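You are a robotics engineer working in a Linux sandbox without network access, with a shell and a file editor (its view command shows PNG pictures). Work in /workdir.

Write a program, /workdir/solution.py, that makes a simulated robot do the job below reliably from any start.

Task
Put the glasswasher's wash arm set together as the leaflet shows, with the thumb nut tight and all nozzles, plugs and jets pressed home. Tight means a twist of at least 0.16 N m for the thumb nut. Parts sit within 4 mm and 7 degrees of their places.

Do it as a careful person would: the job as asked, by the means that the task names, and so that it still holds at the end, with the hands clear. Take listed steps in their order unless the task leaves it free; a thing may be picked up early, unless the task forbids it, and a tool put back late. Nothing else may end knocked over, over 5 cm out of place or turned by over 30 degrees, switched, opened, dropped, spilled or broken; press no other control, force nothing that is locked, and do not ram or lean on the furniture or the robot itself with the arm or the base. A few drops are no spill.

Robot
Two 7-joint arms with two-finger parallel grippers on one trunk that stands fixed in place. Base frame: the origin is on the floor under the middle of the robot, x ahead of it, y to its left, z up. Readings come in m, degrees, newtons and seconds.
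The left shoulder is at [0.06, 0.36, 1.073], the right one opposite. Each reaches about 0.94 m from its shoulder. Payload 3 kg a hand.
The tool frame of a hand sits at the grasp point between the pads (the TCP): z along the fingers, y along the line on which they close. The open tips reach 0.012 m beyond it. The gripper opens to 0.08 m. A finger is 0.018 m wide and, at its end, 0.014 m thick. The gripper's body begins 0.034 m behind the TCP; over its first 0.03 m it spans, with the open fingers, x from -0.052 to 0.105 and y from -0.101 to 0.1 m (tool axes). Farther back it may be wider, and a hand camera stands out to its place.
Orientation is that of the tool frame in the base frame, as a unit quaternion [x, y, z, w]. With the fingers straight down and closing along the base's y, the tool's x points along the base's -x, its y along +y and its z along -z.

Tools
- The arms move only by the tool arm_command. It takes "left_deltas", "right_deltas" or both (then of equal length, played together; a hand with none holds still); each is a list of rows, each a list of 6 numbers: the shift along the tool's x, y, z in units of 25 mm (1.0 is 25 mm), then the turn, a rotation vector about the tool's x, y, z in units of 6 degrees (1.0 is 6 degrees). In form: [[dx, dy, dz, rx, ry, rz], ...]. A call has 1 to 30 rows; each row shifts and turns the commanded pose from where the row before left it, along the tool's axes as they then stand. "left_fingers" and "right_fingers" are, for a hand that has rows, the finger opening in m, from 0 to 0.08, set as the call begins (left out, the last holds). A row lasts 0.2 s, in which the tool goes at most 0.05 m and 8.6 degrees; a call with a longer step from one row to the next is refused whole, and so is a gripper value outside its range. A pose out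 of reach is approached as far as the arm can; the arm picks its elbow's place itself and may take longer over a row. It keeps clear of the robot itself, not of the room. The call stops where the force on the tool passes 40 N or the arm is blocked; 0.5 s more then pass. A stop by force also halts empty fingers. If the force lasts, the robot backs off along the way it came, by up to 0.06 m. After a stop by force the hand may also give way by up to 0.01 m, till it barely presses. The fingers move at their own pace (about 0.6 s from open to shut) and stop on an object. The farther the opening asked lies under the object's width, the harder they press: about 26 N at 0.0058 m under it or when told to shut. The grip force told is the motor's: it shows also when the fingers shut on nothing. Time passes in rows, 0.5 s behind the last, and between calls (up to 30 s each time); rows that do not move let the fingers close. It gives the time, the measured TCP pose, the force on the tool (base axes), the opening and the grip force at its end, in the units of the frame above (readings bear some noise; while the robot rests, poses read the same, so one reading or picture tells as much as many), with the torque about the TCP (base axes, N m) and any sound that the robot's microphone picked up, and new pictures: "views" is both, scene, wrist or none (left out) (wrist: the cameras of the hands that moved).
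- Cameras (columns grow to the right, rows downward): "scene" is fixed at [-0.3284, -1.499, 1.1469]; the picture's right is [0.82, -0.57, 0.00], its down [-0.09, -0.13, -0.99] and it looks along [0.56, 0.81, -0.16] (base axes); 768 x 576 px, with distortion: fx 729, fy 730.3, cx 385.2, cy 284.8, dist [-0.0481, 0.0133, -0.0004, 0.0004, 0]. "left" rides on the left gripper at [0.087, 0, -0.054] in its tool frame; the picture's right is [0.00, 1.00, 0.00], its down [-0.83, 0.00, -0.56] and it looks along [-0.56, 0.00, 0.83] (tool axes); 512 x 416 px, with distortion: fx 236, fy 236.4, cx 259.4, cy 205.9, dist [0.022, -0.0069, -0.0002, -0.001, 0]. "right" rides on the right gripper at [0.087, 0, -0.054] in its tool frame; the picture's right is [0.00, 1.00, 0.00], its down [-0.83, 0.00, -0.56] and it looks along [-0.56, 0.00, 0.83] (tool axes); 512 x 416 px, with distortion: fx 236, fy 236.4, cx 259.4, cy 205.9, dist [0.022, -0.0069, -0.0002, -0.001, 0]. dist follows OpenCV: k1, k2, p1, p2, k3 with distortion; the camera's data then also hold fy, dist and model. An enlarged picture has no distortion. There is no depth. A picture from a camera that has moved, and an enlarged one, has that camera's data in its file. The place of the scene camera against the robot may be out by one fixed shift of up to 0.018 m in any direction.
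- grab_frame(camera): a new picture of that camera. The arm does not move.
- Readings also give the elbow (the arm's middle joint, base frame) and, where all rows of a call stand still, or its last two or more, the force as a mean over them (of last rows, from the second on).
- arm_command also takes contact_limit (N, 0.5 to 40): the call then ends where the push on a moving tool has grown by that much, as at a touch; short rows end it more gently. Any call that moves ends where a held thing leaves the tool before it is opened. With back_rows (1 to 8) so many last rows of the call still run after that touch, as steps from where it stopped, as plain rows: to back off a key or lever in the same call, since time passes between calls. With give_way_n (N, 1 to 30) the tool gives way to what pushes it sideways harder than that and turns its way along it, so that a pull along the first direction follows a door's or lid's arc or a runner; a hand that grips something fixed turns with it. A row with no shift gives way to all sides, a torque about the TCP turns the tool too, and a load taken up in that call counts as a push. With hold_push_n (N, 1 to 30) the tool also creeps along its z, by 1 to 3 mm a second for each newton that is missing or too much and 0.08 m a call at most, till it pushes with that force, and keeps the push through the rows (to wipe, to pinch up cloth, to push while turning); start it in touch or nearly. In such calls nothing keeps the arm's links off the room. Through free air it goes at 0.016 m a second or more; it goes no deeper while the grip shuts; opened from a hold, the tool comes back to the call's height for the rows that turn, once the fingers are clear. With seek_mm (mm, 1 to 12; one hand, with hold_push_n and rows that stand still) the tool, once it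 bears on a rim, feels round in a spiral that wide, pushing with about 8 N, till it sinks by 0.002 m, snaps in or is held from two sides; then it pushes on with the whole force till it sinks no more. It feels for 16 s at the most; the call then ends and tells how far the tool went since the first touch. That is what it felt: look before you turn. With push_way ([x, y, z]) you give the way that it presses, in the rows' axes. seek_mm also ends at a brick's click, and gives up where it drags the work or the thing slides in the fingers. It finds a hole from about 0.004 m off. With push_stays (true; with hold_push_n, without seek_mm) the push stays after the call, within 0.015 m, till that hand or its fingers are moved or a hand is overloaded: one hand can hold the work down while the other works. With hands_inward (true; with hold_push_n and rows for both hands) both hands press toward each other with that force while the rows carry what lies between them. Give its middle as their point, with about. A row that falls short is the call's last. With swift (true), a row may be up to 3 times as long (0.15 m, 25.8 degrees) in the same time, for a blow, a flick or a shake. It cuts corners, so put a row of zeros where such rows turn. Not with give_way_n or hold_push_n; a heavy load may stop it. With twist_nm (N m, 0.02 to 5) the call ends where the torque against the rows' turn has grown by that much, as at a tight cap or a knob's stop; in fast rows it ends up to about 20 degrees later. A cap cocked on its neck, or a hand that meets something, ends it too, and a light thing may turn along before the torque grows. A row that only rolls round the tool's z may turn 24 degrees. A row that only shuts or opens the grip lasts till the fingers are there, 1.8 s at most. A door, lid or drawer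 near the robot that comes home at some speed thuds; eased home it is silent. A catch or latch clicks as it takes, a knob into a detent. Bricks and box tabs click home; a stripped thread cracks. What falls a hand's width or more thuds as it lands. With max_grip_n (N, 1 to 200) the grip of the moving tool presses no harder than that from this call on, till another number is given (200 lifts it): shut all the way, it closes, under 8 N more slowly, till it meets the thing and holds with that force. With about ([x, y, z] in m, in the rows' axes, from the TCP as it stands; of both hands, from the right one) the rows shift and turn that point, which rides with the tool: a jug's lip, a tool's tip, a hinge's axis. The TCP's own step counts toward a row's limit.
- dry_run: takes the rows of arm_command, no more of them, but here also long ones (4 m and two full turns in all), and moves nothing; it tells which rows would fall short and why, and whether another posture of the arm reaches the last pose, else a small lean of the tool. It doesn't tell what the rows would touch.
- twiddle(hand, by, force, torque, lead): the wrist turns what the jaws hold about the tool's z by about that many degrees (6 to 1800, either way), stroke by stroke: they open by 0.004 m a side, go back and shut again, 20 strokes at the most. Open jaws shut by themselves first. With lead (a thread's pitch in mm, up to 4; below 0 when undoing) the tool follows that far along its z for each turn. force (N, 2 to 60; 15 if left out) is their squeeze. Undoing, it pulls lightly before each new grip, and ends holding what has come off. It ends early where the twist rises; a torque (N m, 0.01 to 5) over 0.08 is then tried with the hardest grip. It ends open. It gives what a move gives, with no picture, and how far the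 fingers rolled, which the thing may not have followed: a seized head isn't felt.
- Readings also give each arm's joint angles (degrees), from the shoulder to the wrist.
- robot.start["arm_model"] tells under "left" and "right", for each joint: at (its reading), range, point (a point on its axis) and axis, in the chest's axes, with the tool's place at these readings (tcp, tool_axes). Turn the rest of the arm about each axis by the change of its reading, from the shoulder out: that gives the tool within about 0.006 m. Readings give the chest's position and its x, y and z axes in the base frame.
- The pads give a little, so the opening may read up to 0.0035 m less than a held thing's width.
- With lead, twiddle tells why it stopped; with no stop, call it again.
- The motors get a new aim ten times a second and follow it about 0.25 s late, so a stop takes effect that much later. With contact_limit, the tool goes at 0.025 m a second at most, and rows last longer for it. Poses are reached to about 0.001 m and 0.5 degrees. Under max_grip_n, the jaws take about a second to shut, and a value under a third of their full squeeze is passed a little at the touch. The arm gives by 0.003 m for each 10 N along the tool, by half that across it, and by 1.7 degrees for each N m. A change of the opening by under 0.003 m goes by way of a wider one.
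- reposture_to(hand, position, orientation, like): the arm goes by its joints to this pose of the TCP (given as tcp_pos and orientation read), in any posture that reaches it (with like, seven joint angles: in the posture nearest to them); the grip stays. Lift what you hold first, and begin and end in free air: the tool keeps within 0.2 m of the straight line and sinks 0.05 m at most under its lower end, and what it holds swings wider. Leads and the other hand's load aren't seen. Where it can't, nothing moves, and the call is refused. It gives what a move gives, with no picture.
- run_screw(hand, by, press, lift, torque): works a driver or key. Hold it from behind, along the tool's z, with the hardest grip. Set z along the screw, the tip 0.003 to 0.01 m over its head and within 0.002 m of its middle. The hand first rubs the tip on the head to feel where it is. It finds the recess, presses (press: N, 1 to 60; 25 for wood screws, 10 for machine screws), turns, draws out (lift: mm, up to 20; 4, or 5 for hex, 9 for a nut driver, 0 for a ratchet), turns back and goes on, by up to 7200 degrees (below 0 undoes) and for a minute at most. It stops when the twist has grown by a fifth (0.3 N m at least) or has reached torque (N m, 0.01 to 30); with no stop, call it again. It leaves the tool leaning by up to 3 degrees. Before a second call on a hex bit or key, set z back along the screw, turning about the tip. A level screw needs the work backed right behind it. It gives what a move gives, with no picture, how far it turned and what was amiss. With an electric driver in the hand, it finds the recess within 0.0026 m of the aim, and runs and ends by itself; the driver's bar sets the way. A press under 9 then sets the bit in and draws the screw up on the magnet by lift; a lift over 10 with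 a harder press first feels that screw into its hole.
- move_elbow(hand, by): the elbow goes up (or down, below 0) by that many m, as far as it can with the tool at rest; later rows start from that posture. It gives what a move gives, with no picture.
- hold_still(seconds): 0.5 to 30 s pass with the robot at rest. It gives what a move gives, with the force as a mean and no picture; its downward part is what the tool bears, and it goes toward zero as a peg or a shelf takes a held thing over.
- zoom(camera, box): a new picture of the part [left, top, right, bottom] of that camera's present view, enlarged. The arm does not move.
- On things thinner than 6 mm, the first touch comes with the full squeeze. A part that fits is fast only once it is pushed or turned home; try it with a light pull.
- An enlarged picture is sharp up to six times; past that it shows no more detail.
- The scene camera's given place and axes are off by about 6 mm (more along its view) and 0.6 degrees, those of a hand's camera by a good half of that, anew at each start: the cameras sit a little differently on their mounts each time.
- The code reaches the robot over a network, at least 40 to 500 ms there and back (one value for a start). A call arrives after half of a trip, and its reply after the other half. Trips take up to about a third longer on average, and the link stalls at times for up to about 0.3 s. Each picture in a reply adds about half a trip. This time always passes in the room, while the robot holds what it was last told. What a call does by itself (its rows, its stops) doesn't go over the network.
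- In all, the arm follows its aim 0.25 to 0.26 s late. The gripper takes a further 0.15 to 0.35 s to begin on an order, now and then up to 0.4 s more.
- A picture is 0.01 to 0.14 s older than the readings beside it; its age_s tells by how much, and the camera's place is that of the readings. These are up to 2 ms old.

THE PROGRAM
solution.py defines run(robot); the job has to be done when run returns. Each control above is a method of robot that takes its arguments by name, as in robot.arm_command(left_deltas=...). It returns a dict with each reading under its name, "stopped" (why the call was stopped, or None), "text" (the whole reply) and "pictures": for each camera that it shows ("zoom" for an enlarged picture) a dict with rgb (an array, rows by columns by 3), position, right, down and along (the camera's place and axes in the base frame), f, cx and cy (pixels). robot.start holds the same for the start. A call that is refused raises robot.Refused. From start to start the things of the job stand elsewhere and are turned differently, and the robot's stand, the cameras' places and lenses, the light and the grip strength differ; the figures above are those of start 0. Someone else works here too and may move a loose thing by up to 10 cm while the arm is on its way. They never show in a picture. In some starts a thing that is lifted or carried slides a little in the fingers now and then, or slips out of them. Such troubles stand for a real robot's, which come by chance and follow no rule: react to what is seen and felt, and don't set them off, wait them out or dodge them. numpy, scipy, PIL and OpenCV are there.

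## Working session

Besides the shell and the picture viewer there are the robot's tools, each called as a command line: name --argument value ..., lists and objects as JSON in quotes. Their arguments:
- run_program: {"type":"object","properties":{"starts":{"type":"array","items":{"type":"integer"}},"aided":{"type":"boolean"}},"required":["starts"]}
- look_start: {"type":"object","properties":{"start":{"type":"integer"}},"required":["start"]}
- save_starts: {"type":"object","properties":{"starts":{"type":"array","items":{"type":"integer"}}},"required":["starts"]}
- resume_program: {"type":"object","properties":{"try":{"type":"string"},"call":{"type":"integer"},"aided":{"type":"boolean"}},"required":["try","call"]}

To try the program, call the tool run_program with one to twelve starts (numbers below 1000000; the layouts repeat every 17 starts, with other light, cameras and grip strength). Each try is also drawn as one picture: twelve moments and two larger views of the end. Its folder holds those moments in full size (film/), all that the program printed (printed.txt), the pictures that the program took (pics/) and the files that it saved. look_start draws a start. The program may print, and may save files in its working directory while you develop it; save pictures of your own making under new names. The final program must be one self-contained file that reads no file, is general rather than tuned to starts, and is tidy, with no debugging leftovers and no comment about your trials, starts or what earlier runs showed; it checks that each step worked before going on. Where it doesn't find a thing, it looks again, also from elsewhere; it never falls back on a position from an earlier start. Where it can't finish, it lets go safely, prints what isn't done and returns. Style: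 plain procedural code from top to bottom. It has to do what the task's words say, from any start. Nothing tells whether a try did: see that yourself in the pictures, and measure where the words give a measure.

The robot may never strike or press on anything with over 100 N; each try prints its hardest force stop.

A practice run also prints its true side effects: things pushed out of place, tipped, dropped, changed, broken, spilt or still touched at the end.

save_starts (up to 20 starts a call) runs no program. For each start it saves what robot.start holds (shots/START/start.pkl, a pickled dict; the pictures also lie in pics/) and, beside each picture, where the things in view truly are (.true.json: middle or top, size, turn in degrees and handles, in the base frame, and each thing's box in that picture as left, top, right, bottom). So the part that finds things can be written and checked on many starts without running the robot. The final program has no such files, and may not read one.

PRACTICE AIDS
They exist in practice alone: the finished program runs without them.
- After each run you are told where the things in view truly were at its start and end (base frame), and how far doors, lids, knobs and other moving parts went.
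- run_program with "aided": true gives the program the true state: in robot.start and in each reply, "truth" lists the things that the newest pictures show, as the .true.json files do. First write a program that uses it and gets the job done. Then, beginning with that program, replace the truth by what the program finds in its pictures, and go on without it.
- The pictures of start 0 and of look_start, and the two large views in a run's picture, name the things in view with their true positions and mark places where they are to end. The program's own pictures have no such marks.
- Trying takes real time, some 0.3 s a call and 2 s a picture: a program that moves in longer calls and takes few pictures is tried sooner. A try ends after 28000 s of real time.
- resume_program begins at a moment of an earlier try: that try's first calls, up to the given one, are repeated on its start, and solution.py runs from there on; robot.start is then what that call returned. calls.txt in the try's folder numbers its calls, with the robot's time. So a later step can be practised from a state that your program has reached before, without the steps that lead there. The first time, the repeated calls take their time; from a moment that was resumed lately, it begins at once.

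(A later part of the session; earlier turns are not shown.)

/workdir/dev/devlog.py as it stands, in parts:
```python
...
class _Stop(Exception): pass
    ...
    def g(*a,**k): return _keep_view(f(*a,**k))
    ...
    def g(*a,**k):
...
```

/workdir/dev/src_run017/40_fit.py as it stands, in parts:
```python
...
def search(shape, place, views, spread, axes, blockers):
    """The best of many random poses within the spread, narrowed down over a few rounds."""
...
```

View /workdir/pics/s.png

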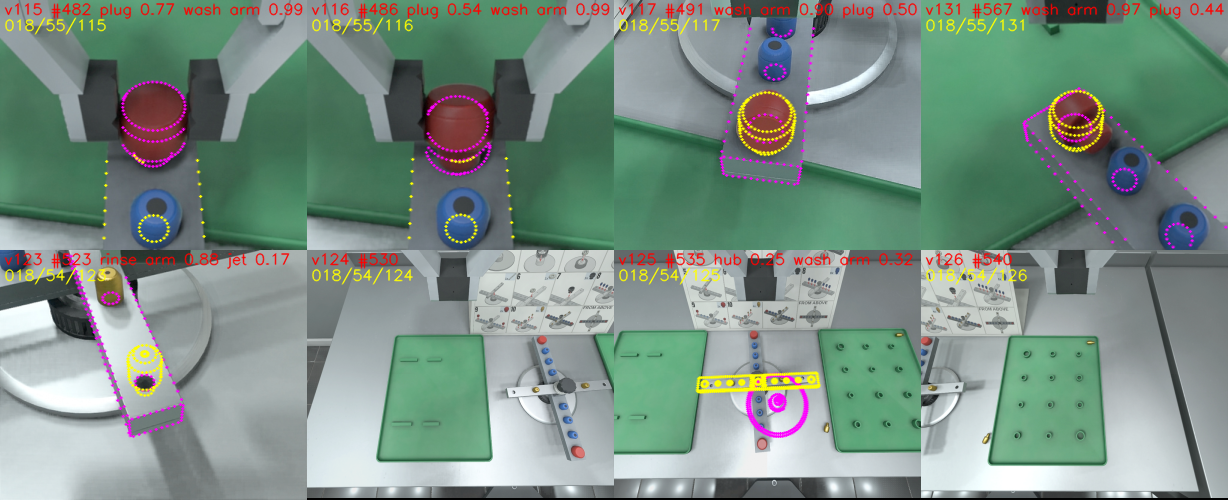

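```bash
cd /workdir && cat > dev/prs.py <<'E'
import re,glob,sys,numpy as np
rows=[]
for run in sys.argv[1:]:
  for f in sorted(glob.glob(f'/workdir/runs/{run}_*/log.txt')):
    L=[l.strip() for l in open(f)]
    for n,s in enumerate(L):
        if s.startswith('> press_in') and L[n-1].startswith('< peg_over_hole'):
            foot=[round(float(x)*1000,1) for x in re.search(r'\[([^\[]*)\]\)',L[n-1])[1].split(',')]
            back=L[n-10:n]; p0=[l for l in back if 'hold_push_n=4' in l]
            if not p0: continue
            P=lambda l:np.array(eval(re.search(r' p(\[.*?\])',l)[1])); F=lambda l:np.array(eval(re.search(r' F(\[.*?\])',l)[1]))
            fits=[l for l in back if 'look_with_load' in l]; kind=fits[-1].split()[2]; s0=max(float(re.search(r's=(\S+)',l)[1]) for l in fits)
            o=f"{f.split('/')[-2][-2:]} {n} {kind[:3]} g{re.search(r' g(\d+)',p0[-1])[1]} {foot} s{s0}"; k=n+1; snap=None
            while L[k].startswith('#'):
                N=re.search(r'hold_push_n=(\d+)',L[k])[1]
                if N!='2': o+=f" |{N}: dz{(P(L[k])-P(p0[-1]))[2]:.1f} lat{np.linalg.norm(F(L[k])[:2]):.0f}"
                if 'snap' in L[k]: snap=N
                k+=1
            if not snap:
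                k0=k
                while not L[k].startswith('< peg_over_hole'): k+=1
                ss=[re.search(r's=(\S+)',l)[1] for l in L[k0:k] if 'look_with_load' in l]
                o+=' -> '+str([round(float(x)*1000,1) for x in re.search(r'\[([^\[]*)\]\)',L[k])[1].split(',')])+' s'+'/'.join(ss)+' '+L[k+1][10:15]
            rows.append((snap,kind,foot,o))
for sn in ('12','17','2'):
    R=[r for r in rows if r[0]==sn]; print('snap at',sn,len(R))
    if sn=='12': print('  shallow:',sorted([(r[2][2],r[1][:3]) for r in R if r[2][2]>-2.3]))
    else:
        for r in R: print('  ',r[3].replace(', ',','))
print('no snap')
for r in rows:
    if not r[0]: print('  ',r[3].replace(', ',','))
E
python3 dev/prs.py 018
```

```text
snap at 12 81
  shallow: [(-2.2, 'jet'), (-2.2, 'jet'), (-2.2, 'jet'), (-2.1, 'jet'), (-1.6, 'noz'), (-1.3, 'jet'), (-1.3, 'jet'), (-1.3, 'plu')]
snap at 17 20
   52 703 noz g21 [-0.3,-0.1,-3.6] s0.87 |12: dz-7.9 lat4 |17: dz-11.1 lat5
   52 1008 jet g20 [-0.9,-0.4,-1.6] s0.83 |12: dz-4.1 lat1 |17: dz-11.2 lat3
   53 849 jet g33 [-0.8,0.0,-2.2] s0.79 |12: dz-2.5 lat2 |17: dz-8.0 lat2
   54 450 noz g41 [-0.9,-0.0,-3.0] s0.81 |12: dz-2.7 lat3 |17: dz-6.9 lat1
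   55 573 noz g26 [0.4,0.1,-3.6] s0.76 |12: dz-2.7 lat1 |17: dz-7.0 lat2
   56 400 noz g36 [-0.5,-0.1,-4.1] s0.71 |12: dz-5.6 lat3 |17: dz-6.6 lat4
   56 763 plu g35 [0.3,0.1,-2.9] s0.9 |12: dz-9.5 lat1 |17: dz-11.8 lat1
   56 1014 jet g36 [1.1,-0.0,-2.4] s0.8 |12: dz-7.9 lat6 |17: dz-11.4 lat8
   59 424 noz g22 [-1.9,-0.1,-0.7] s0.75 |12: dz-4.4 lat3 |17: dz-10.5 lat1
   59 573 noz g22 [-0.3,0.1,-3.6] s0.74 |12: dz-6.8 lat3 |17: dz-8.4 lat3
   59 767 plu g22 [-1.2,-0.1,-4.9] s0.87 |12: dz-3.9 lat2 |17: dz-9.2 lat2
   59 868 jet g21 [0.9,-0.0,-2.9] s0.87 |12: dz-4.1 lat2 |17: dz-9.8 lat4
   64 968 noz g38 [-0.4,1.8,-1.1] s0.73 |12: dz-1.2 lat2 |17: dz-11.0 lat2
   64 1596 jet g38 [0.7,0.1,-1.6] s0.83 |12: dz-2.8 lat4 |17: dz-7.2 lat3
   64 1696 jet g37 [0.5,0.5,-1.9] s0.87 |12: dz-4.0 lat3 |17: dz-8.9 lat1
   65 705 plu g30 [-1.4,0.5,-4.1] s0.82 |12: dz-4.3 lat5 |17: dz-9.5 lat2
   65 925 jet g30 [0.1,-0.5,-2.9] s0.83 |12: dz-5.1 lat4 |17: dz-9.2 lat2
   65 995 jet g30 [0.9,-0.2,-2.1] s0.75 |12: dz-3.7 lat3 |17: dz-10.0 lat1
   67 434 noz g31 [0.1,-0.0,-4.2] s0.77 |12: dz-2.7 lat2 |17: dz-6.0 lat3
   67 775 plu g32 [0.8,-0.2,-4.0] s0.86 |12: dz-6.2 lat1 |17: dz-9.9 lat4
snap at 2 2
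   52 459 noz g21 [-0.3,-0.2,-4.3] s0.85 |12: dz-2.9 lat2 |17: dz-6.0 lat3
   59 977 jet g22 [-0.3,0.3,-7.5] s0.64 |12: dz-4.6 lat1 |17: dz-10.1 lat1
no snap
   52 365 noz g21 [-0.6,-0.0,-3.3] s0.86 |12: dz-2.4 lat1 |17: dz-4.1 lat2 -> [-0.4,-0.1,-5.4] s0.49/0.77 True 
   52 533 noz g21 [0.0,0.0,-4.7] s0.78 |12: dz-3.1 lat1 |17: dz-3.5 lat3 -> [0.1,-0.2,-7.2] s0.86 True 
   52 1172 jet g20 [0.1,-0.1,0.3] s0.87 |12: dz-4.0 lat0 |17: dz-9.4 lat1 -> [-0.5,0.1,-3.4] s0.43/0.87 False
   52 1498 jet g20 [0.1,2.4,-1.9] s0.88 |12: dz-4.1 lat1 |17: dz-4.5 lat1 -> [0.1,1.9,-3.5] s0.36/0.93 False
   53 618 plu g33 [-2.6,-0.4,-2.0] s0.69 |12: dz-2.0 lat1 |17: dz-2.8 lat1 -> [-2.9,-0.5,-1.6] s0.75 False
   53 649 plu g34 [-1.7,0.6,-1.7] s0.75 |12: dz-1.9 lat2 |17: dz-2.8 lat2 -> [-1.9,0.2,-1.5] s0.76 False
   54 818 jet g41 [-0.6,-0.2,-2.1] s0.82 |12: dz-2.5 lat1 |17: dz-6.3 lat1 -> [-0.4,-0.2,-4.8] s0.28/0.76 True 
   54 968 jet g40 [-0.5,2.5,-5.1] s0.71 |12: dz-1.5 lat2 |17: dz-3.0 lat2 -> [-0.5,1.7,-4.7] s0.77 True 
   55 797 noz g25 [0.6,1.3,-2.2] s0.69 |12: dz-1.3 lat1 |17: dz-2.2 lat1 -> [0.8,1.6,-2.0] s0.69 False
   55 876 plu g26 [-0.6,-0.4,-2.1] s0.77 |12: dz-2.4 lat2 |17: dz-7.5 lat9 -> [0.3,0.4,-8.1] s0.29/0.54 True 
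   56 647 noz g36 [0.8,-0.2,-2.0] s0.84 |12: dz-7.1 lat7 |17: dz-8.6 lat6 -> [0.9,-0.1,-7.3] s0.83 True 
   56 1110 jet g35 [0.4,1.1,0.9] s0.69 |12: dz-1.8 lat1 |17: dz-3.2 lat1 -> [0.4,1.7,1.8] s0.72 False
   56 1163 jet g35 [0.3,-0.7,-3.6] s0.72 |12: dz-5.0 lat1 |17: dz-5.5 lat1 -> [0.4,-0.6,-6.8] s0.71 True 
   59 943 jet g22 [-1.2,-2.2,-1.9] s0.58 |12: dz-2.1 lat1 |17: dz-5.3 lat1 -> [-3.8,0.5,-7.8] s0.40/0.67 False
   62 584 noz g21 [1.1,-0.8,-2.8] s0.63 |12: dz-6.6 lat2 |17: dz-8.5 lat1 -> [1.5,-1.0,-8.0] s0.59/0.78 True 
   62 824 jet g21 [0.0,-0.1,-2.7] s0.83 |12: dz-3.5 lat2 |17: dz-7.0 lat5 -> [-0.4,0.1,-4.0] s0.38/0.84 False
   64 1134 plu g37 [-0.2,2.4,-1.6] s0.78 |12: dz-2.1 lat1 |17: dz-3.0 lat1 -> [0.2,1.7,-1.5] s0.78/0.78 False
   64 1189 plu g37 [-0.0,2.2,-1.8] s0.83 |12: dz-2.1 lat1 |17: dz-2.7 lat2 -> [0.3,1.7,-1.5] s0.81 False
   64 1411 jet g38 [1.4,-0.2,-2.1] s0.81 |12: dz-2.3 lat6 |17: dz-3.0 lat4 -> [0.3,-0.3,-2.6] s0.66/0.85 False
   64 1463 jet g38 [-1.7,-0.3,-0.7] s0.88 |12: dz-2.6 lat2 |17: dz-4.0 lat5 -> [-2.0,-0.2,-3.4] s0.89 False
   64 1495 jet g37 [-0.0,-0.2,-1.1] s0.83 |12: dz-1.8 lat5 |17: dz-2.7 lat5 -> [-0.9,-0.3,-1.4] s0.65/0.86 False
   65 640 plu g30 [-0.5,-0.4,-1.3] s0.78 |12: dz-1.5 lat1 |17: dz-2.8 lat2 -> [-0.6,-0.7,-1.9] s0.72 False
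   65 672 plu g30 [1.6,-0.2,-0.8] s0.85 |12: dz-1.8 lat1 |17: dz-2.7 lat2 -> [2.0,-1.2,-0.8] s0.84 False
   67 504 noz g32 [0.6,-0.1,-3.8] s0.91 |12: dz-2.9 lat2 |17: dz-5.1 lat6 -> [-0.5,-0.2,-9.2] s0.71/0.91 True 
   67 828 plu g32 [-0.7,-2.4,-1.7] s0.86 |12: dz-1.7 lat0 |17: dz-2.5 lat1 -> [-0.4,-1.7,-1.3] s0.88 False
   67 860 plu g31 [-1.1,-0.1,-4.2] s0.87 |12: dz-4.9 lat2 |17: dz-8.3 lat6 -> [-0.6,-0.1,-9.8] s0.85 True 
   67 1116 jet g31 [-0.5,-2.3,-3.3] s0.89 |12: dz-4.4 lat0 |17: dz-4.8 lat2 -> [-0.4,-2.0,-6.8] s0.89 True 
```

```bash
cd /workdir; ls; ls src dev; wc -l src/*; cp -r src dev/src_run018 2>/dev/null; cat src/10_base* src/20_motion*
```

```text
__pycache__
dev
mosaic.py
pics
runs
shots
solution.py
src
start0
dev:
a.py
a12.py
a12b.py
a12c.py
bench0.pkl
bench1.pkl
bench13.pkl
bench2.pkl
bench3.pkl
bench4.pkl
bench5.pkl
bench7.pkl
bench8.pkl
c1.py
cal.py
cal1.py
cal2.py
cal3.py
design.py
devlog.py
e1.py
e11.py
e12.py
e13.py
e2.py
e3.py
e4.py
e5.py
e6.py
e7.py
ed.py
ex.py
ex2.py
exv.py
f1.py
f2.py
fing.py
ins.py
kin.py
kv.py
lf.sh
lg.sh
lv.sh
m1.py
m2.py
m3.py
m4.py
mapv.py
mk.sh
mkex.py
mock.py
multi.py
mv.py
off.py
p1.py
p2.py
pegs.py
pegs2.py
pegs3.py
pinch.py
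prs.py
r1.py
r2.py
r3.py
rec.py
s13.py
seg.pkl
sheet.py
src_run010
src_run011
src_run016
src_run017
t.py
t2.py
tr.py
trials.py
und.py
xlib.py

src:
10_base.py
20_motion.py
30_camera.py
35_shapes.py
40_fit.py
50_room.py
60_find.py
65_survey.py
70_plan.py
80_handle.py
85_mount.py
   104 src/10_base.py
   134 src/20_motion.py
   103 src/30_camera.py
    86 src/35_shapes.py
   187 src/40_fit.py
   314 src/50_room.py
   234 src/60_find.py
   223 src/65_survey.py
   295 src/70_plan.py
   272 src/80_handle.py
   416 src/85_mount.py
  2368 total
"""Puts the glasswasher's wash arm set together.

Lengths are metres and angles degrees. A pose is a 4 x 4 matrix in the base frame.
"""
import itertools

import cv2
import numpy as np
from scipy.ndimage import binary_fill_holes
from scipy.spatial import KDTree
from scipy.spatial.transform import Rotation

MM = 0.001
HANDS = ("left", "right")
SIDE = {"left": 1, "right": -1}
OTHER = {"left": "right", "right": "left"}
UP = np.array([0.0, 0.0, 1.0])
FINGERS_DOWN = np.diag([-1.0, 1.0, -1.0])

# What is known of the robot and of the bench. run() fills both.
rig = {}
bench = {}


class Trouble(Exception):
    """A step did not work."""


def first(entry):
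    return entry[0]


def second(entry):
    return entry[1]


# ---------------------------------------------------------------- geometry

def unit(v):
    v = np.asarray(v, float)
    return v / max(np.linalg.norm(v), 1e-12)


def turn(axis, degrees):
    return Rotation.from_rotvec(unit(axis) * np.radians(degrees)).as_matrix()


def turn_between(a, b):
    """The least rotation that takes direction a to direction b."""
    axis = np.cross(a, b)
    if np.linalg.norm(axis) < 1e-9:
        axis = np.cross(a, [0.6, 0.64, 0.48])
    return turn(axis, angle_between(a, b))


def angle_between(a, b):
    return np.degrees(np.arccos(np.clip(unit(a) @ unit(b), -1, 1)))


def rotation_vector(rotation):
    return Rotation.from_matrix(rotation).as_rotvec(degrees=True)


def wrap(angle, period=360):
    return (angle + period / 2) % period - period / 2


def bearing(v):
    return np.degrees(np.arctan2(v[1], v[0]))


def level(yaw):
    """The level unit vector with this bearing."""
    return turn(UP, yaw)[:, 0]


def pose(position=(0, 0, 0), rotation=np.eye(3)):
    result = np.eye(4)
    result[:3, :3] = rotation
    result[:3, 3] = position
    return result


def inverse(p):
    return pose(-p[:3, :3].T @ p[:3, 3], p[:3, :3].T)


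def apply(p, points):
    return np.asarray(points, float) @ p[:3, :3].T + p[:3, 3]


def shifted(p, by):
    return pose(p[:3, 3] + by, p[:3, :3])


def distance(a, b):
    return np.linalg.norm(a[:3, 3] - b[:3, 3])


def hand_rotation(yaw=0, pitch=0, roll=0):
    """Fingers down. Yaw is the way the camera faces, and pitch lifts its gaze."""
    return turn(UP, yaw) @ FINGERS_DOWN @ turn([0, 1, 0], -pitch) @ turn([1, 0, 0], roll)


# ---------------------------------------------------------------- moving the arms

def call(control, **arguments):
    reply = getattr(rig["robot"], control)(**arguments)
    if "left_tcp_pos" in reply:
        rig["reading"] = reply
    rig["snaps"] += "snap" in str(reply.get("heard"))
    return reply


def tcp(hand):
    reading = rig["reading"]
    return pose(reading[hand + "_tcp_pos"], Rotation.from_quat(reading[hand + "_orientation"]).as_matrix())


def opening(hand):
    return rig["reading"][hand + "_grip_width"]


def squeeze(hand):
    return rig["reading"][hand + "_finger_force"]


def force(hand):
    return np.array(rig["reading"][hand + "_ft_force"])


def shoulder(hand):
    return np.array(rig["reading"]["chest position"]) + [0.06, 0.36 * SIDE[hand], 0]


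def stretch(hand, goal):
    """How far the wrist is from the shoulder at this pose. The arm is straight at 0.72 m."""
    wrist = goal[:3, 3] - 0.207 * goal[:3, 2] - shoulder(hand)
    along = wrist @ goal[:3, 2]
    return np.hypot(along, np.linalg.norm(wrist - along * goal[:3, 2]) - 0.088)


def wrist_bend(hand, goal):
    """How far the hand is bent down from the line of the forearm, with the elbow up. The joint ends at -33 degrees."""
    along, length = goal[:3, 2], stretch(hand, goal)
    wrist = goal[:3, 3] - 0.207 * along - shoulder(hand)
    outward = unit(wrist * [1, 1, 0])
    wrist -= 0.088 * unit(wrist - (wrist @ along) * along)
    hand_slope, arm_slope = (np.arctan2(-v[2], v @ outward) for v in (along, wrist))
    return np.degrees(hand_slope - arm_slope - np.arccos(min((length ** 2 + 0.0476) / (0.7856 * length), 1))) - 12


def heading(hand, goal):
    """The hand's yaw, counted through the range of its last joint."""
    quaternion = Rotation.from_matrix(goal[:3, :3] @ FINGERS_DOWN).as_quat()
    middle = bearing(goal[:3, 3] - shoulder(hand)) - 45 * SIDE[hand]
    return middle + wrap(np.degrees(2 * np.arctan2(quaternion[2], quaternion[3])) - middle)


def line(hand, start, goal, pace=0.04, swing=8.0):
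    """Poses along the straight way from start to goal, turning the way the wrist can."""
    yaws = [heading(hand, p) for p in (start, goal)]
    leans = [rotation_vector(turn(UP, -yaw) @ p[:3, :3] @ FINGERS_DOWN) for yaw, p in zip(yaws, (start, goal))]
    angle = np.hypot(yaws[1] - yaws[0], np.linalg.norm(leans[1] - leans[0]))
    count = int(np.ceil(max(distance(start, goal) / pace, angle / swing, 1)))
    poses = []
    for share in np.arange(1, count + 1) / count:
        lean = Rotation.from_rotvec(leans[0] + share * (leans[1] - leans[0]), degrees=True).as_matrix()
        rotation = turn(UP, yaws[0] + share * (yaws[1] - yaws[0])) @ lean @ FINGERS_DOWN
        poses.append(pose(start[:3, 3] + share * (goal[:3, 3] - start[:3, 3]), rotation))
    return poses


def path(hand, start, goals, pace=0.04, swing=8.0):
    poses = [start]
    for goal in goals:
        poses += line(hand, poses[-1], goal, pace, swing)
    return poses


def rows_of(poses):
    """The rows through these poses, and where they end. The robot rounds each row, so the next makes up for that."""
    rows, here = [], poses[0]
    for goal in poses[1:]:
        step = inverse(here) @ goal
        shift, rotation = step[:3, 3].round(4), rotation_vector(step[:3, :3]).round(2)
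        rows.append([*map(float, shift / 0.025), *map(float, rotation / 6)])
        here = here @ pose(shift, Rotation.from_rotvec(rotation, degrees=True).as_matrix())
    return rows, here


def move(hand, *goals, pace=0.04, swing=8.0, rest=0, fingers=None, **options):
    """Moves the hand in straight lines through the goals. Returns why it stopped early, or None."""
    rows, end = rows_of(path(hand, rig["aim"][hand], goals, pace, swing))
    rows += [[0.0] * 6] * rest
    if fingers is not None:
        options[hand + "_fingers"] = float(np.clip(fingers, 0, 0.08))
    stopped = None
    while rows and not stopped:
        reply = call("arm_command", **{hand + "_deltas": rows[:30]}, **options)
        stopped = reply["stopped"] or ("out of reach" if "out of reach" in reply["text"] else None)
        rows = rows[30:]
    strayed = distance(tcp(hand), end) > 6 * MM
    rig["aim"][hand] = tcp(hand) if stopped or strayed or "hold_push_n" in options else end
    return stopped


def fail_at(hand, tool, reason):
    """Notes a pose as one to be shunned in later plans, and reports the trouble."""
    rig["failed"][hand].append(tool)
    raise Trouble(reason)


def ease_down(hand, goal, lifts):
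    """Comes down on the goal in steps (mm above it). Each makes up for part of the error that the last one left."""
    for lift in lifts:
        stopped = move(hand, shifted(goal, lift * MM * UP), rest=1)
        if stopped:
            fail_at(hand, goal, f"the {hand} hand was stopped on its way down ({stopped})")
        aim, here = rig["aim"][hand], tcp(hand)
        error = np.concatenate([(here - aim)[:3, 3], rotation_vector(here[:3, :3] @ aim[:3, :3].T)])
        rig["aim"][hand] = nudged(aim, error * (0.5 if lift > 10 else 0.25), np.eye(3))


def push_down(hand, newtons):
    """Presses straight down for a moment."""
    move(hand, rig["aim"][hand], rest=8, hold_push_n=newtons, push_way=[float(v) for v in -tcp(hand)[2, :3]])


def lift_hand(hand, height, **options):
    return move(hand, shifted(rig["aim"][hand], height * UP), pace=0.012, rest=1, **options)


def set_fingers(hand, width, **options):
    move(hand, rig["aim"][hand], fingers=width, **options)
    return opening(hand)
```

```bash
cd /workdir; cat src/85_*
```

```text
# ---------------------------------------------------------------- putting parts on the spindle

def tool_for(thing, place, lift=0.0):
    """The tool pose that holds the load this far above a place."""
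    return shifted(place, lift * UP) @ inverse(thing["in hand"])


def sees_hub(hand):
    """Whether the hand's camera plainly shows the hub where it should be."""
    hub = things_of("hub")[0]
    view = look(hand, apply(hub["place"], circle(0.075, 0.012)), 6 * MM)
    return fit(SHAPES["hub"], hub["place"], [view], (3, 3, 0), 0, blockers=others_near(hub))[1] > 0.47


def sight_spindle(hand, base, seat):
    """Looks at the hand's load and the spindle together. Returns the load's seat as that picture has it."""
    hub = things_of("hub")[0]
    in_saddle = base["kind"] == "wash arm"
    spindle = apply(hub["place"], [0.06 * UP, SPINDLE_TOP * UP])
    view = look_with_load(hand, spindle, 0.03 if in_saddle else 8 * MM)
    start = pose([*seat[:2, 3], hub["place"][2, 3]])
    place, support = fit(SHAPES["spindle"], start, [view], (5, 5, 0), 0, blockers=others_near(hub))
    if support < 0.4 or distance(place, hub["place"]) > 5 * MM:
        raise Trouble("the hub is not where it was")
    yaw = bearing(base["place"][:3, 0])
    spun = bearing(follow_arm(base, view)[:3, 0]) - yaw if in_saddle else 0
    return pose([*place[:2, 3], seat[2, 3]], turn(UP, spun) @ seat[:3, :3])


def over_spindle(hand, base, seat):
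    """Brings the hand's load just above the spindle's tip. Returns its seat as the camera has it."""
    thing = load_of(hand)
    clear = bench["table"] + SPINDLE_TOP - seat[2, 3]
    hover = tool_for(thing, seat, clear + 0.022)
    hides_spindle = thing["kind"] in ARMS or (thing["kind"] == "strainer" and angle_between(hover[:3, 2], -UP) < 20)
    aside = 0.045 * hides_spindle * hover[:3, 1] * np.sign((shoulder(hand) - hover[:3, 3]) @ hover[:3, 1])
    travel(hand, shifted(hover, aside))
    if not sees_hub(hand):
        measure_hub()
        travel(hand, shifted(hover, aside))
    seat = sight_spindle(hand, base, seat)
    ease_down(hand, tool_for(thing, seat, clear), (18, 13, 8))
    if hides_spindle:
        look_with_load(hand, [seat[:3, 3] + clear * UP])
    else:
        seat = sight_spindle(hand, base, seat)
    ease_down(hand, tool_for(thing, seat, clear), (3,))
    return seat


def work_past(hand, seat, shoulder_height):
    """Eases the load down past a shoulder of the spindle, feeling round for the place where it sinks deepest.

    Returns its seat as that was felt.
    """
    thing = load_of(hand)
    lowest, middle = np.inf, seat
    for offset in (0 * UP, *(1.5 * MM * level(yaw) for yaw in (0, 120, 240, 180, 300, 60))):
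        felt, height = shifted(middle, offset), shoulder_height + 6 * MM
        for twist_by in (0, 0, 7):
            heights = np.arange(height, shoulder_height - 4 * MM, -0.6 * MM) - seat[2, 3]
            twists = twist_by * np.sin(np.linspace(0, np.pi * (len(heights) // 4), len(heights)))
            tools = [tool_for(thing, felt @ pose(rotation=turn(UP, a)), z) for z, a in zip(heights, twists)]
            if move(hand, *tools, pace=4 * MM, contact_limit=4):
                felt = pose([*(held_place(hand)[:2, 3] + force(hand)[:2] * 0.12 * MM), seat[2, 3]], seat[:3, :3])
            check_hold(hand)
            height = held_place(hand)[2, 3]
            if height < shoulder_height - 0.8 * MM:
                return felt
        lowest, middle = min((lowest, middle), (height, felt), key=first)
    raise Trouble(f"the {thing['kind']} caught on the spindle")


def slide_down(hand, seat):
    """Lowers the load along the spindle, as far as the hand can go with it."""
    thing = load_of(hand)
    lift = release_lift(thing, seat)
    shoulder_height = bench["table"] + (BOSS_SHOULDER if thing["kind"] == "strainer" else SPINDLE_SHOULDER)
    if seat[2, 3] + lift < shoulder_height - 4 * MM:
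        seat = work_past(hand, seat, shoulder_height)
    for _ in range(4):
        goal = tool_for(thing, seat, lift or -0.5 * MM)
        move(hand, goal, pace=3 * MM, rest=1, contact_limit=9)
        check_hold(hand)
        if tcp(hand)[2, 3] < goal[2, 3] + 3 * MM:
            return
        seat = pose([*held_place(hand)[:2, 3], seat[2, 3]], seat[:3, :3])


def height_over_seat(hand, kind, seat):
    """How far above its seat a part sits on the spindle, or None if it is not to be seen there."""
    rises = np.arange(0, bench["table"] + SPINDLE_TOP - seat[2, 3], 6 * MM)
    view = look(hand, [outline_points(kind, shifted(seat, rise * UP)) for rise in rises], 0.012)
    blockers, tilt = others_near({"place": seat}), (2, 2, 8 * (kind in ARMS))
    fits = []
    for rise in rises:
        fits.append(fit(SHAPES[kind], shifted(seat, rise * UP), [view], (1.5, 1.5, 3), tilt, seat[:3, :3], blockers))
        if fits[0][1] > 0.7:
            break
    place, support = max(fits, key=second)
    return (place - seat)[2, 3] if support > 0.5 else None


def slide_on(hand, base, seat):
    """Puts the strainer, a ring or an arm on the spindle. One that slips on the way may have landed there, too."""
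    thing = load_of(hand)
    kind = thing["kind"]
    try:
        aim = over_spindle(hand, base, seat)
        seat = pose(seat[:3, 3], aim[:3, :3])
        slide_down(hand, aim)
    except Trouble:
        if load_of(hand):
            raise
    let_go(hand, 0.07)
    forget(thing)
    rise = height_over_seat(hand, kind, seat)
    if rise is None or rise > 3.5 * MM:
        yaw = bearing(seat[:3, 3] - shoulder(hand)) - 45 * SIDE[hand]
        travel(hand, pose(things_of("hub")[0]["place"][:3, 3] + 0.15 * UP, hand_rotation(yaw)), 0.08)
        rise = height_over_seat(hand, kind, seat)
    if rise is None:
        raise Trouble(f"the {kind} is not on the spindle")
    if rise < 3.5 * MM:
        bench["things"].append({"kind": kind, "place": seat, "on": base, "home": True})
    else:
        bench["things"].append({"kind": kind, "place": shifted(seat, rise * UP), "askew": True})


def start_nut(hand, base, seat):
    """Sets the thumb nut on the spindle and turns it until its thread has caught."""
    nut = load_of(hand)
    aim = over_spindle(hand, base, seat)
    if not fit_to_mount(nut):
        raise Trouble("the thumb nut has turned in the fingers")
    axis = [float(v) for v in nut["in hand"][:3, 3]]
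    move(hand, tool_for(nut, aim, 4 * MM), pace=1.5 * MM, rest=1, contact_limit=3)
    call("arm_command", **{hand + "_deltas": [[0, 0, 0, 0, 0, NUT_START_TURN / 90]] * 15}, hold_push_n=4, about=axis)
    rig["aim"][hand] = tcp(hand)
    height = held_place(hand)[2, 3]
    if height > bench["table"] + SPINDLE_TOP - 3 * MM:
        raise Trouble("the thumb nut did not find the spindle")
    nut.update(on=base, place=pose([*seat[:2, 3], max(height, seat[2, 3])]))
    let_go(hand, 0.03)


def tighten_nut():
    """Runs the thumb nut down until it is tight, and feels whether its top is then as low as it should be."""
    nut, hub = mounted("nut")[0], things_of("hub")[0]
    axis = hub["place"][:3, 3]
    hand = min(HANDS, key=lambda hand: np.linalg.norm(shoulder(hand) - axis))
    rotation = hand_rotation(bearing(axis - shoulder(hand)) - 45 * SIDE[hand])
    tool = pinch(axis, rotation, nut["place"][2, 3] + 7 * MM)
    travel(hand, shifted(tool, 0.04 * UP), 0.048)
    ease_down(hand, tool, (24, 12, 0))
    if set_fingers(hand, width_of("nut") - 6 * MM) < width_of("nut") - 4 * MM:
        let_go(hand)
        lose(nut, hand)
    for _ in range(6):
        stopped = call("twiddle", hand=hand, by=1500, force=20, torque=0.25, lead=1.25)["stopped"]
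        if stopped:
            break
    rig["aim"][hand] = tcp(hand)
    hub["measured"] = False
    lift_hand(hand, 0.04)
    seat = shifted(hub["place"], STACK[-1][1] * MM * UP)
    top = pinch(axis, rotation, seat[2, 3] + bounds("nut")[1, 2])
    move(hand, shifted(top, 0.016 * UP), rest=3, fingers=0)
    rise = feel_height(hand, top, 6 * MM)
    nut["place"] = shifted(seat, rise * UP)
    if "twist" not in str(stopped) or rise > 2.5 * MM:
        raise Trouble("the thumb nut is not tight")
    nut["home"] = True


# ---------------------------------------------------------------- putting pegs into their holes

def peg_over_hole(hand, arm, expected, hole):
    """Looks at the held peg and the hole. Returns the arm's pose, and where the peg's foot is from the hole."""
    view = look_with_load(hand, [apply(expected, hole)], 0.025)
    place, support = fit(SHAPES[arm["kind"]], expected, [view], (1.5, 1, 0.7), (1, 1.5, 4), expected[:3, :3],
                         others_near(arm))
    if support > 0.42:
        note_spin(arm, place)
    foot = (view["tool"] @ load_of(hand)["in hand"])[:3, 3]
    return place, apply(inverse(place), foot) - hole


def press_in(hand):
    """Pushes down, harder if need be, until a peg snaps in, and then eases off. Tells whether it did snap."""
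    snaps = rig["snaps"]
    for newtons in (12, 17):
        if rig["snaps"] == snaps:
            push_down(hand, newtons)
    push_down(hand, 2)
    return rig["snaps"] > snaps


def stands_in_hole(hand, peg):
    """Whether a close look shows a peg standing in its hole. Notes how far the arms have turned."""
    kind, arm = peg["kind"], peg["on"]
    view = look(hand, outline_points(kind, peg["place"]), 0.035)
    seat = follow_arm(arm, view) @ inverse(arm["place"]) @ peg["place"]
    place, support = fit(SHAPES[kind], shifted(seat, 2 * MM * UP), [view], (1, 1, 6), 2, blockers=others_near(peg))
    return support > 0.48 and colour_match(kind, place, view) == 1


def dip_in(hand, seat, outward, side):
    """Lowers a peg leaning, so that the edge of its foot finds the hole, and rights it on the way down.

    The arm tilts a little under it. The peg leans to the given side, outward or inward, if the hand has room for that.
    """
    peg, points = load_of(hand), obstacles()
    stem = stem_of(peg["kind"])

    def tool_at(depth, aside, lean):
        rotation = turn(np.cross(UP, outward), lean) @ seat[:3, :3]
        return tool_for(peg, pose(seat[:3, 3] + aside * MM * outward, rotation), stem - depth * MM)

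    for side in (side, -side, 0):
        lowest = tool_at(4, 0, 9 * side)
        if clearances(lowest, peg["grip"], points)[0] > 3 * MM and spare_reach(hand, lowest) > 0:
            break
    move(hand, tool_at(-3, -2 * side, 9 * side), swing=3, rest=1)
    steps = tool_at(3, -2 * side, 9 * side), tool_at(4, 0.5 * side, 9 * side), tool_at(6, 0.4, 2)
    if not move(hand, *steps, pace=0.6 * MM, swing=1.5, contact_limit=3):
        move(hand, tool_at(stem / MM + 8, 0.6, 3), pace=1.5 * MM, contact_limit=3)
    push_down(hand, 4)


def went_in(hand, arm, sunk, hole):
    """Presses on a peg that stands in or squarely on its hole. Tells whether it is then deep enough to be let go."""
    snaps, deepest = rig["snaps"], -stem_of(load_of(hand)["kind"]) - 4 * MM
    sunk, foot = peg_over_hole(hand, arm, sunk, hole)
    if foot[2] < deepest or np.linalg.norm(foot[:2]) > (3 if foot[2] < -1.5 * MM else 2) * MM:
        return False
    press_in(hand)
    if rig["snaps"] == snaps:
        foot = peg_over_hole(hand, arm, sunk, hole)[1]
    return rig["snaps"] > snaps or (deepest < foot[2] < -4.5 * MM and np.linalg.norm(foot[:2]) < 3 * MM)


def insert(hand, arm, seat):
    """Sets a peg into its hole and presses it home. After a miss it leans the other way and aims a little aside."""
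    peg = load_of(hand)
    kind, stem, snaps = peg["kind"], stem_of(peg["kind"]), rig["snaps"]
    on_arm = inverse(arm["place"]) @ seat
    hole = on_arm[:3, 3] + stem * UP
    travel(hand, tool_for(peg, seat, stem + 0.035))
    for side, depth in ((1, 0), (-1, 0), (1, 1.3), (-1, -1.3), (-1, 2.4), (1, -2.4)):
        place = track_arm(hand, arm, apply(arm["place"], hole))
        if peg["support"] < 0.45 and peg.get("moves", 0) < 3:
            raise Trouble(f"the {kind} is not in the fingers as expected")
        offset = depth * MM * level(bearing(tcp(hand)[:3, 1]) - 90)
        ease_down(hand, shifted(tool_for(peg, place @ on_arm, stem), offset), (16, 8, 4))
        place = peg_over_hole(hand, arm, place, hole)[0]
        aim = pose(apply(place, hole) - stem * UP + offset, (arm["place"] @ on_arm)[:3, :3])
        outward = unit((aim - place)[:3, 3] * [1, 1, 0])
        dip_in(hand, aim, outward, side)
        sunk = pose(place[:3, 3], turn(np.cross(UP, outward), ARM_PLAY) @ arm["place"][:3, :3])
        if rig["snaps"] > snaps or went_in(hand, arm, sunk, hole):
            break
        if lift_hand(hand, 0.012, contact_limit=8) and force(hand)[2] < -4:
            break
        move(hand, tool_for(peg, aim, stem + 0.02), pace=5 * MM, rest=1)
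    else:
        fail_at(hand, tool_for(peg, seat), f"the {kind} did not go into its hole")
    peg.update(on=arm, place=arm["place"] @ on_arm, home=rig["snaps"] > snaps)
    let_go(hand, 0.05, 6 * MM)


def press_home(peg):
    """Presses a peg that stands in its hole with the shut fingertips, until it snaps in or is felt to be home."""
    def planner():
        crown, points = apply(peg["place"], bounds(peg["kind"])[1, 2] * UP), obstacles(but=peg)
        tools = [pinch(crown, hand_rotation(yaw), crown[2] + 3.5 * MM) for yaw in YAWS]
        return min(((*easiest(hand, tools, 0.0, points), hand) for hand in HANDS), key=first)

    (cost, tool, hand), spin = best_spin(planner)
    if spin:
        spin_arms(spin)
        cost, tool, hand = planner()
    if not np.isfinite(cost):
        raise Trouble(f"a {peg['kind']} is out of reach")
    travel(hand, shifted(tool, 0.045 * UP), 0.0)
    was = peg["place"]
    if not stands_in_hole(hand, peg):
        lose(peg, hand)
    tool = peg["place"] @ inverse(was) @ tool
    ease_down(hand, tool, (14, 8))
    move(hand, shifted(tool, -0.014 * UP), pace=2 * MM, contact_limit=3)
    snapped = press_in(hand)
    sag = np.radians(ARM_PLAY) * distance(peg["place"], peg["on"]["place"])
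    proud = (tcp(hand) - tool)[2, 3] + 3.5 * MM + sag
    peg["home"] = snapped or -1.5 * MM < proud < 2 * MM
    move(hand, shifted(tool, 0.04 * UP), pace=0.012, rest=1)
    if not peg["home"]:
        fail_at(hand, tool, f"a {peg['kind']} is not pressed home")


# ---------------------------------------------------------------- the job

def next_part(kind):
    """The loose part to take next: those that stand upright and near the hub come first."""
    if not loose(kind):
        if mounted("wash arm"):
            spin_arms(35)
        raise Trouble(f"no loose {kind} is to be seen")
    hub = things_of("hub")[0]["place"]
    return min(loose(kind), key=lambda thing: distance(thing["place"], hub) + (attitude(thing["place"]) != "upright"))


def fetch(thing):
    """One move toward having a thing in hand: a closer look, turning the arms away, taking it up or drawing it out."""
    if thing["kind"] in ARMS and not thing.get("inspected") and (on_its_side(thing) or thing.get("doubtful")):
        return inspect_side(thing)
    for direct in (True, False):
        (cost, hand, tool), spin = best_spin(lambda: best_grasp(thing, direct))
        if cost < (12 + 6 * thing.get("moves", 0) if direct else np.inf):
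            return spin_arms(spin) if spin else take(hand, thing, tool)
    drag(thing)


def bring(hand):
    """One move toward fitting the hand's load. A part that cannot be fitted as it is held is laid down afresh."""
    thing = load_of(hand)
    (cost, base, seat), spin = best_spin(lambda: best_seat(hand, thing, obstacles()))
    if not np.isfinite(cost):
        put_down(hand)
    elif spin:
        spin_arms(spin)
    elif thing["kind"] in PEGS:
        insert(hand, base, seat)
    elif thing["kind"] == "nut":
        start_nut(hand, base, seat)
    else:
        slide_on(hand, base, seat)


def finished(kind):
    return [thing for thing in mounted(kind) if thing.get("home")]


def add_part(kind, count):
    """Works on until this many parts of a kind are fitted."""
    for _ in range(16):
        holding = [hand for hand in HANDS if load_of(hand)]
        unfinished = [thing for thing in mounted(kind) if not thing.get("home")]
        if len(finished(kind)) >= count:
            return
        if not any(hub.get("measured") for hub in things_of("hub")):
            measure_hub()
        elif holding:
            bring(holding[0])
        elif not unfinished:
            fetch(next_part(kind))
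        elif kind == "nut":
            tighten_nut()
        else:
            press_home(unfinished[0])
    raise Trouble(f"the {kind} could not be brought to its place")


def persist(step, *arguments):
    """Does a step. After a trouble it empties the hands, looks the bench over and has another go."""
    for attempt in range(7):
        try:
            if attempt:
                withdraw()
                survey()
            return step(*arguments)
        except (Trouble, rig["robot"].Refused) as trouble:
            print(f"Trouble: {trouble}.")
    raise Trouble("too many attempts have failed")


def assemble():
    """Follows the leaflet: the stack on the spindle from the bottom up, then nozzles, plugs and jets."""
    get_ready()
    persist(survey)
    persist(feel_table)
    order = [kind for kind, _ in STACK] + [kind for kind in PEGS for _ in range(COUNTS[kind])]
    for index, kind in enumerate(order):
        persist(add_part, kind, order[:index + 1].count(kind))


def stand_clear():
    """Leaves both hands empty and away from the work. Where no free spot is found, a load is set straight down."""
    try:
        withdraw()
    except (Trouble, rig["robot"].Refused):
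        for hand in filter(load_of, HANDS):
            move(hand, shifted(tcp(hand), (bench["table"] - tcp(hand)[2, 3]) * UP), pace=5 * MM, contact_limit=3)
            let_go(hand)
    for hand in HANDS:
        try:
            park(hand)
        except (Trouble, rig["robot"].Refused) as trouble:
            print(f"Trouble: {trouble}.")


def run(robot):
    rig.update(robot=robot, reading=robot.start, correction={}, lens={}, mount={}, white={}, snaps=0,
               failed={hand: [] for hand in HANDS})
    bench.update(things=[], surveys=0)
    call("hold_still", seconds=0.5)
    rig["aim"] = {hand: tcp(hand) for hand in HANDS}
    try:
        assemble()
        print("The wash arm set is together.")
    except (Trouble, robot.Refused) as trouble:
        left = [f"{count - len(finished(kind))} x {kind}" for kind, count in COUNTS.items()
                if kind != "hub" and len(finished(kind)) < count]
        print(f"Stopped: {trouble}. Not fitted: {', '.join(left)}.")
    if "table" in bench:
        stand_clear()
```

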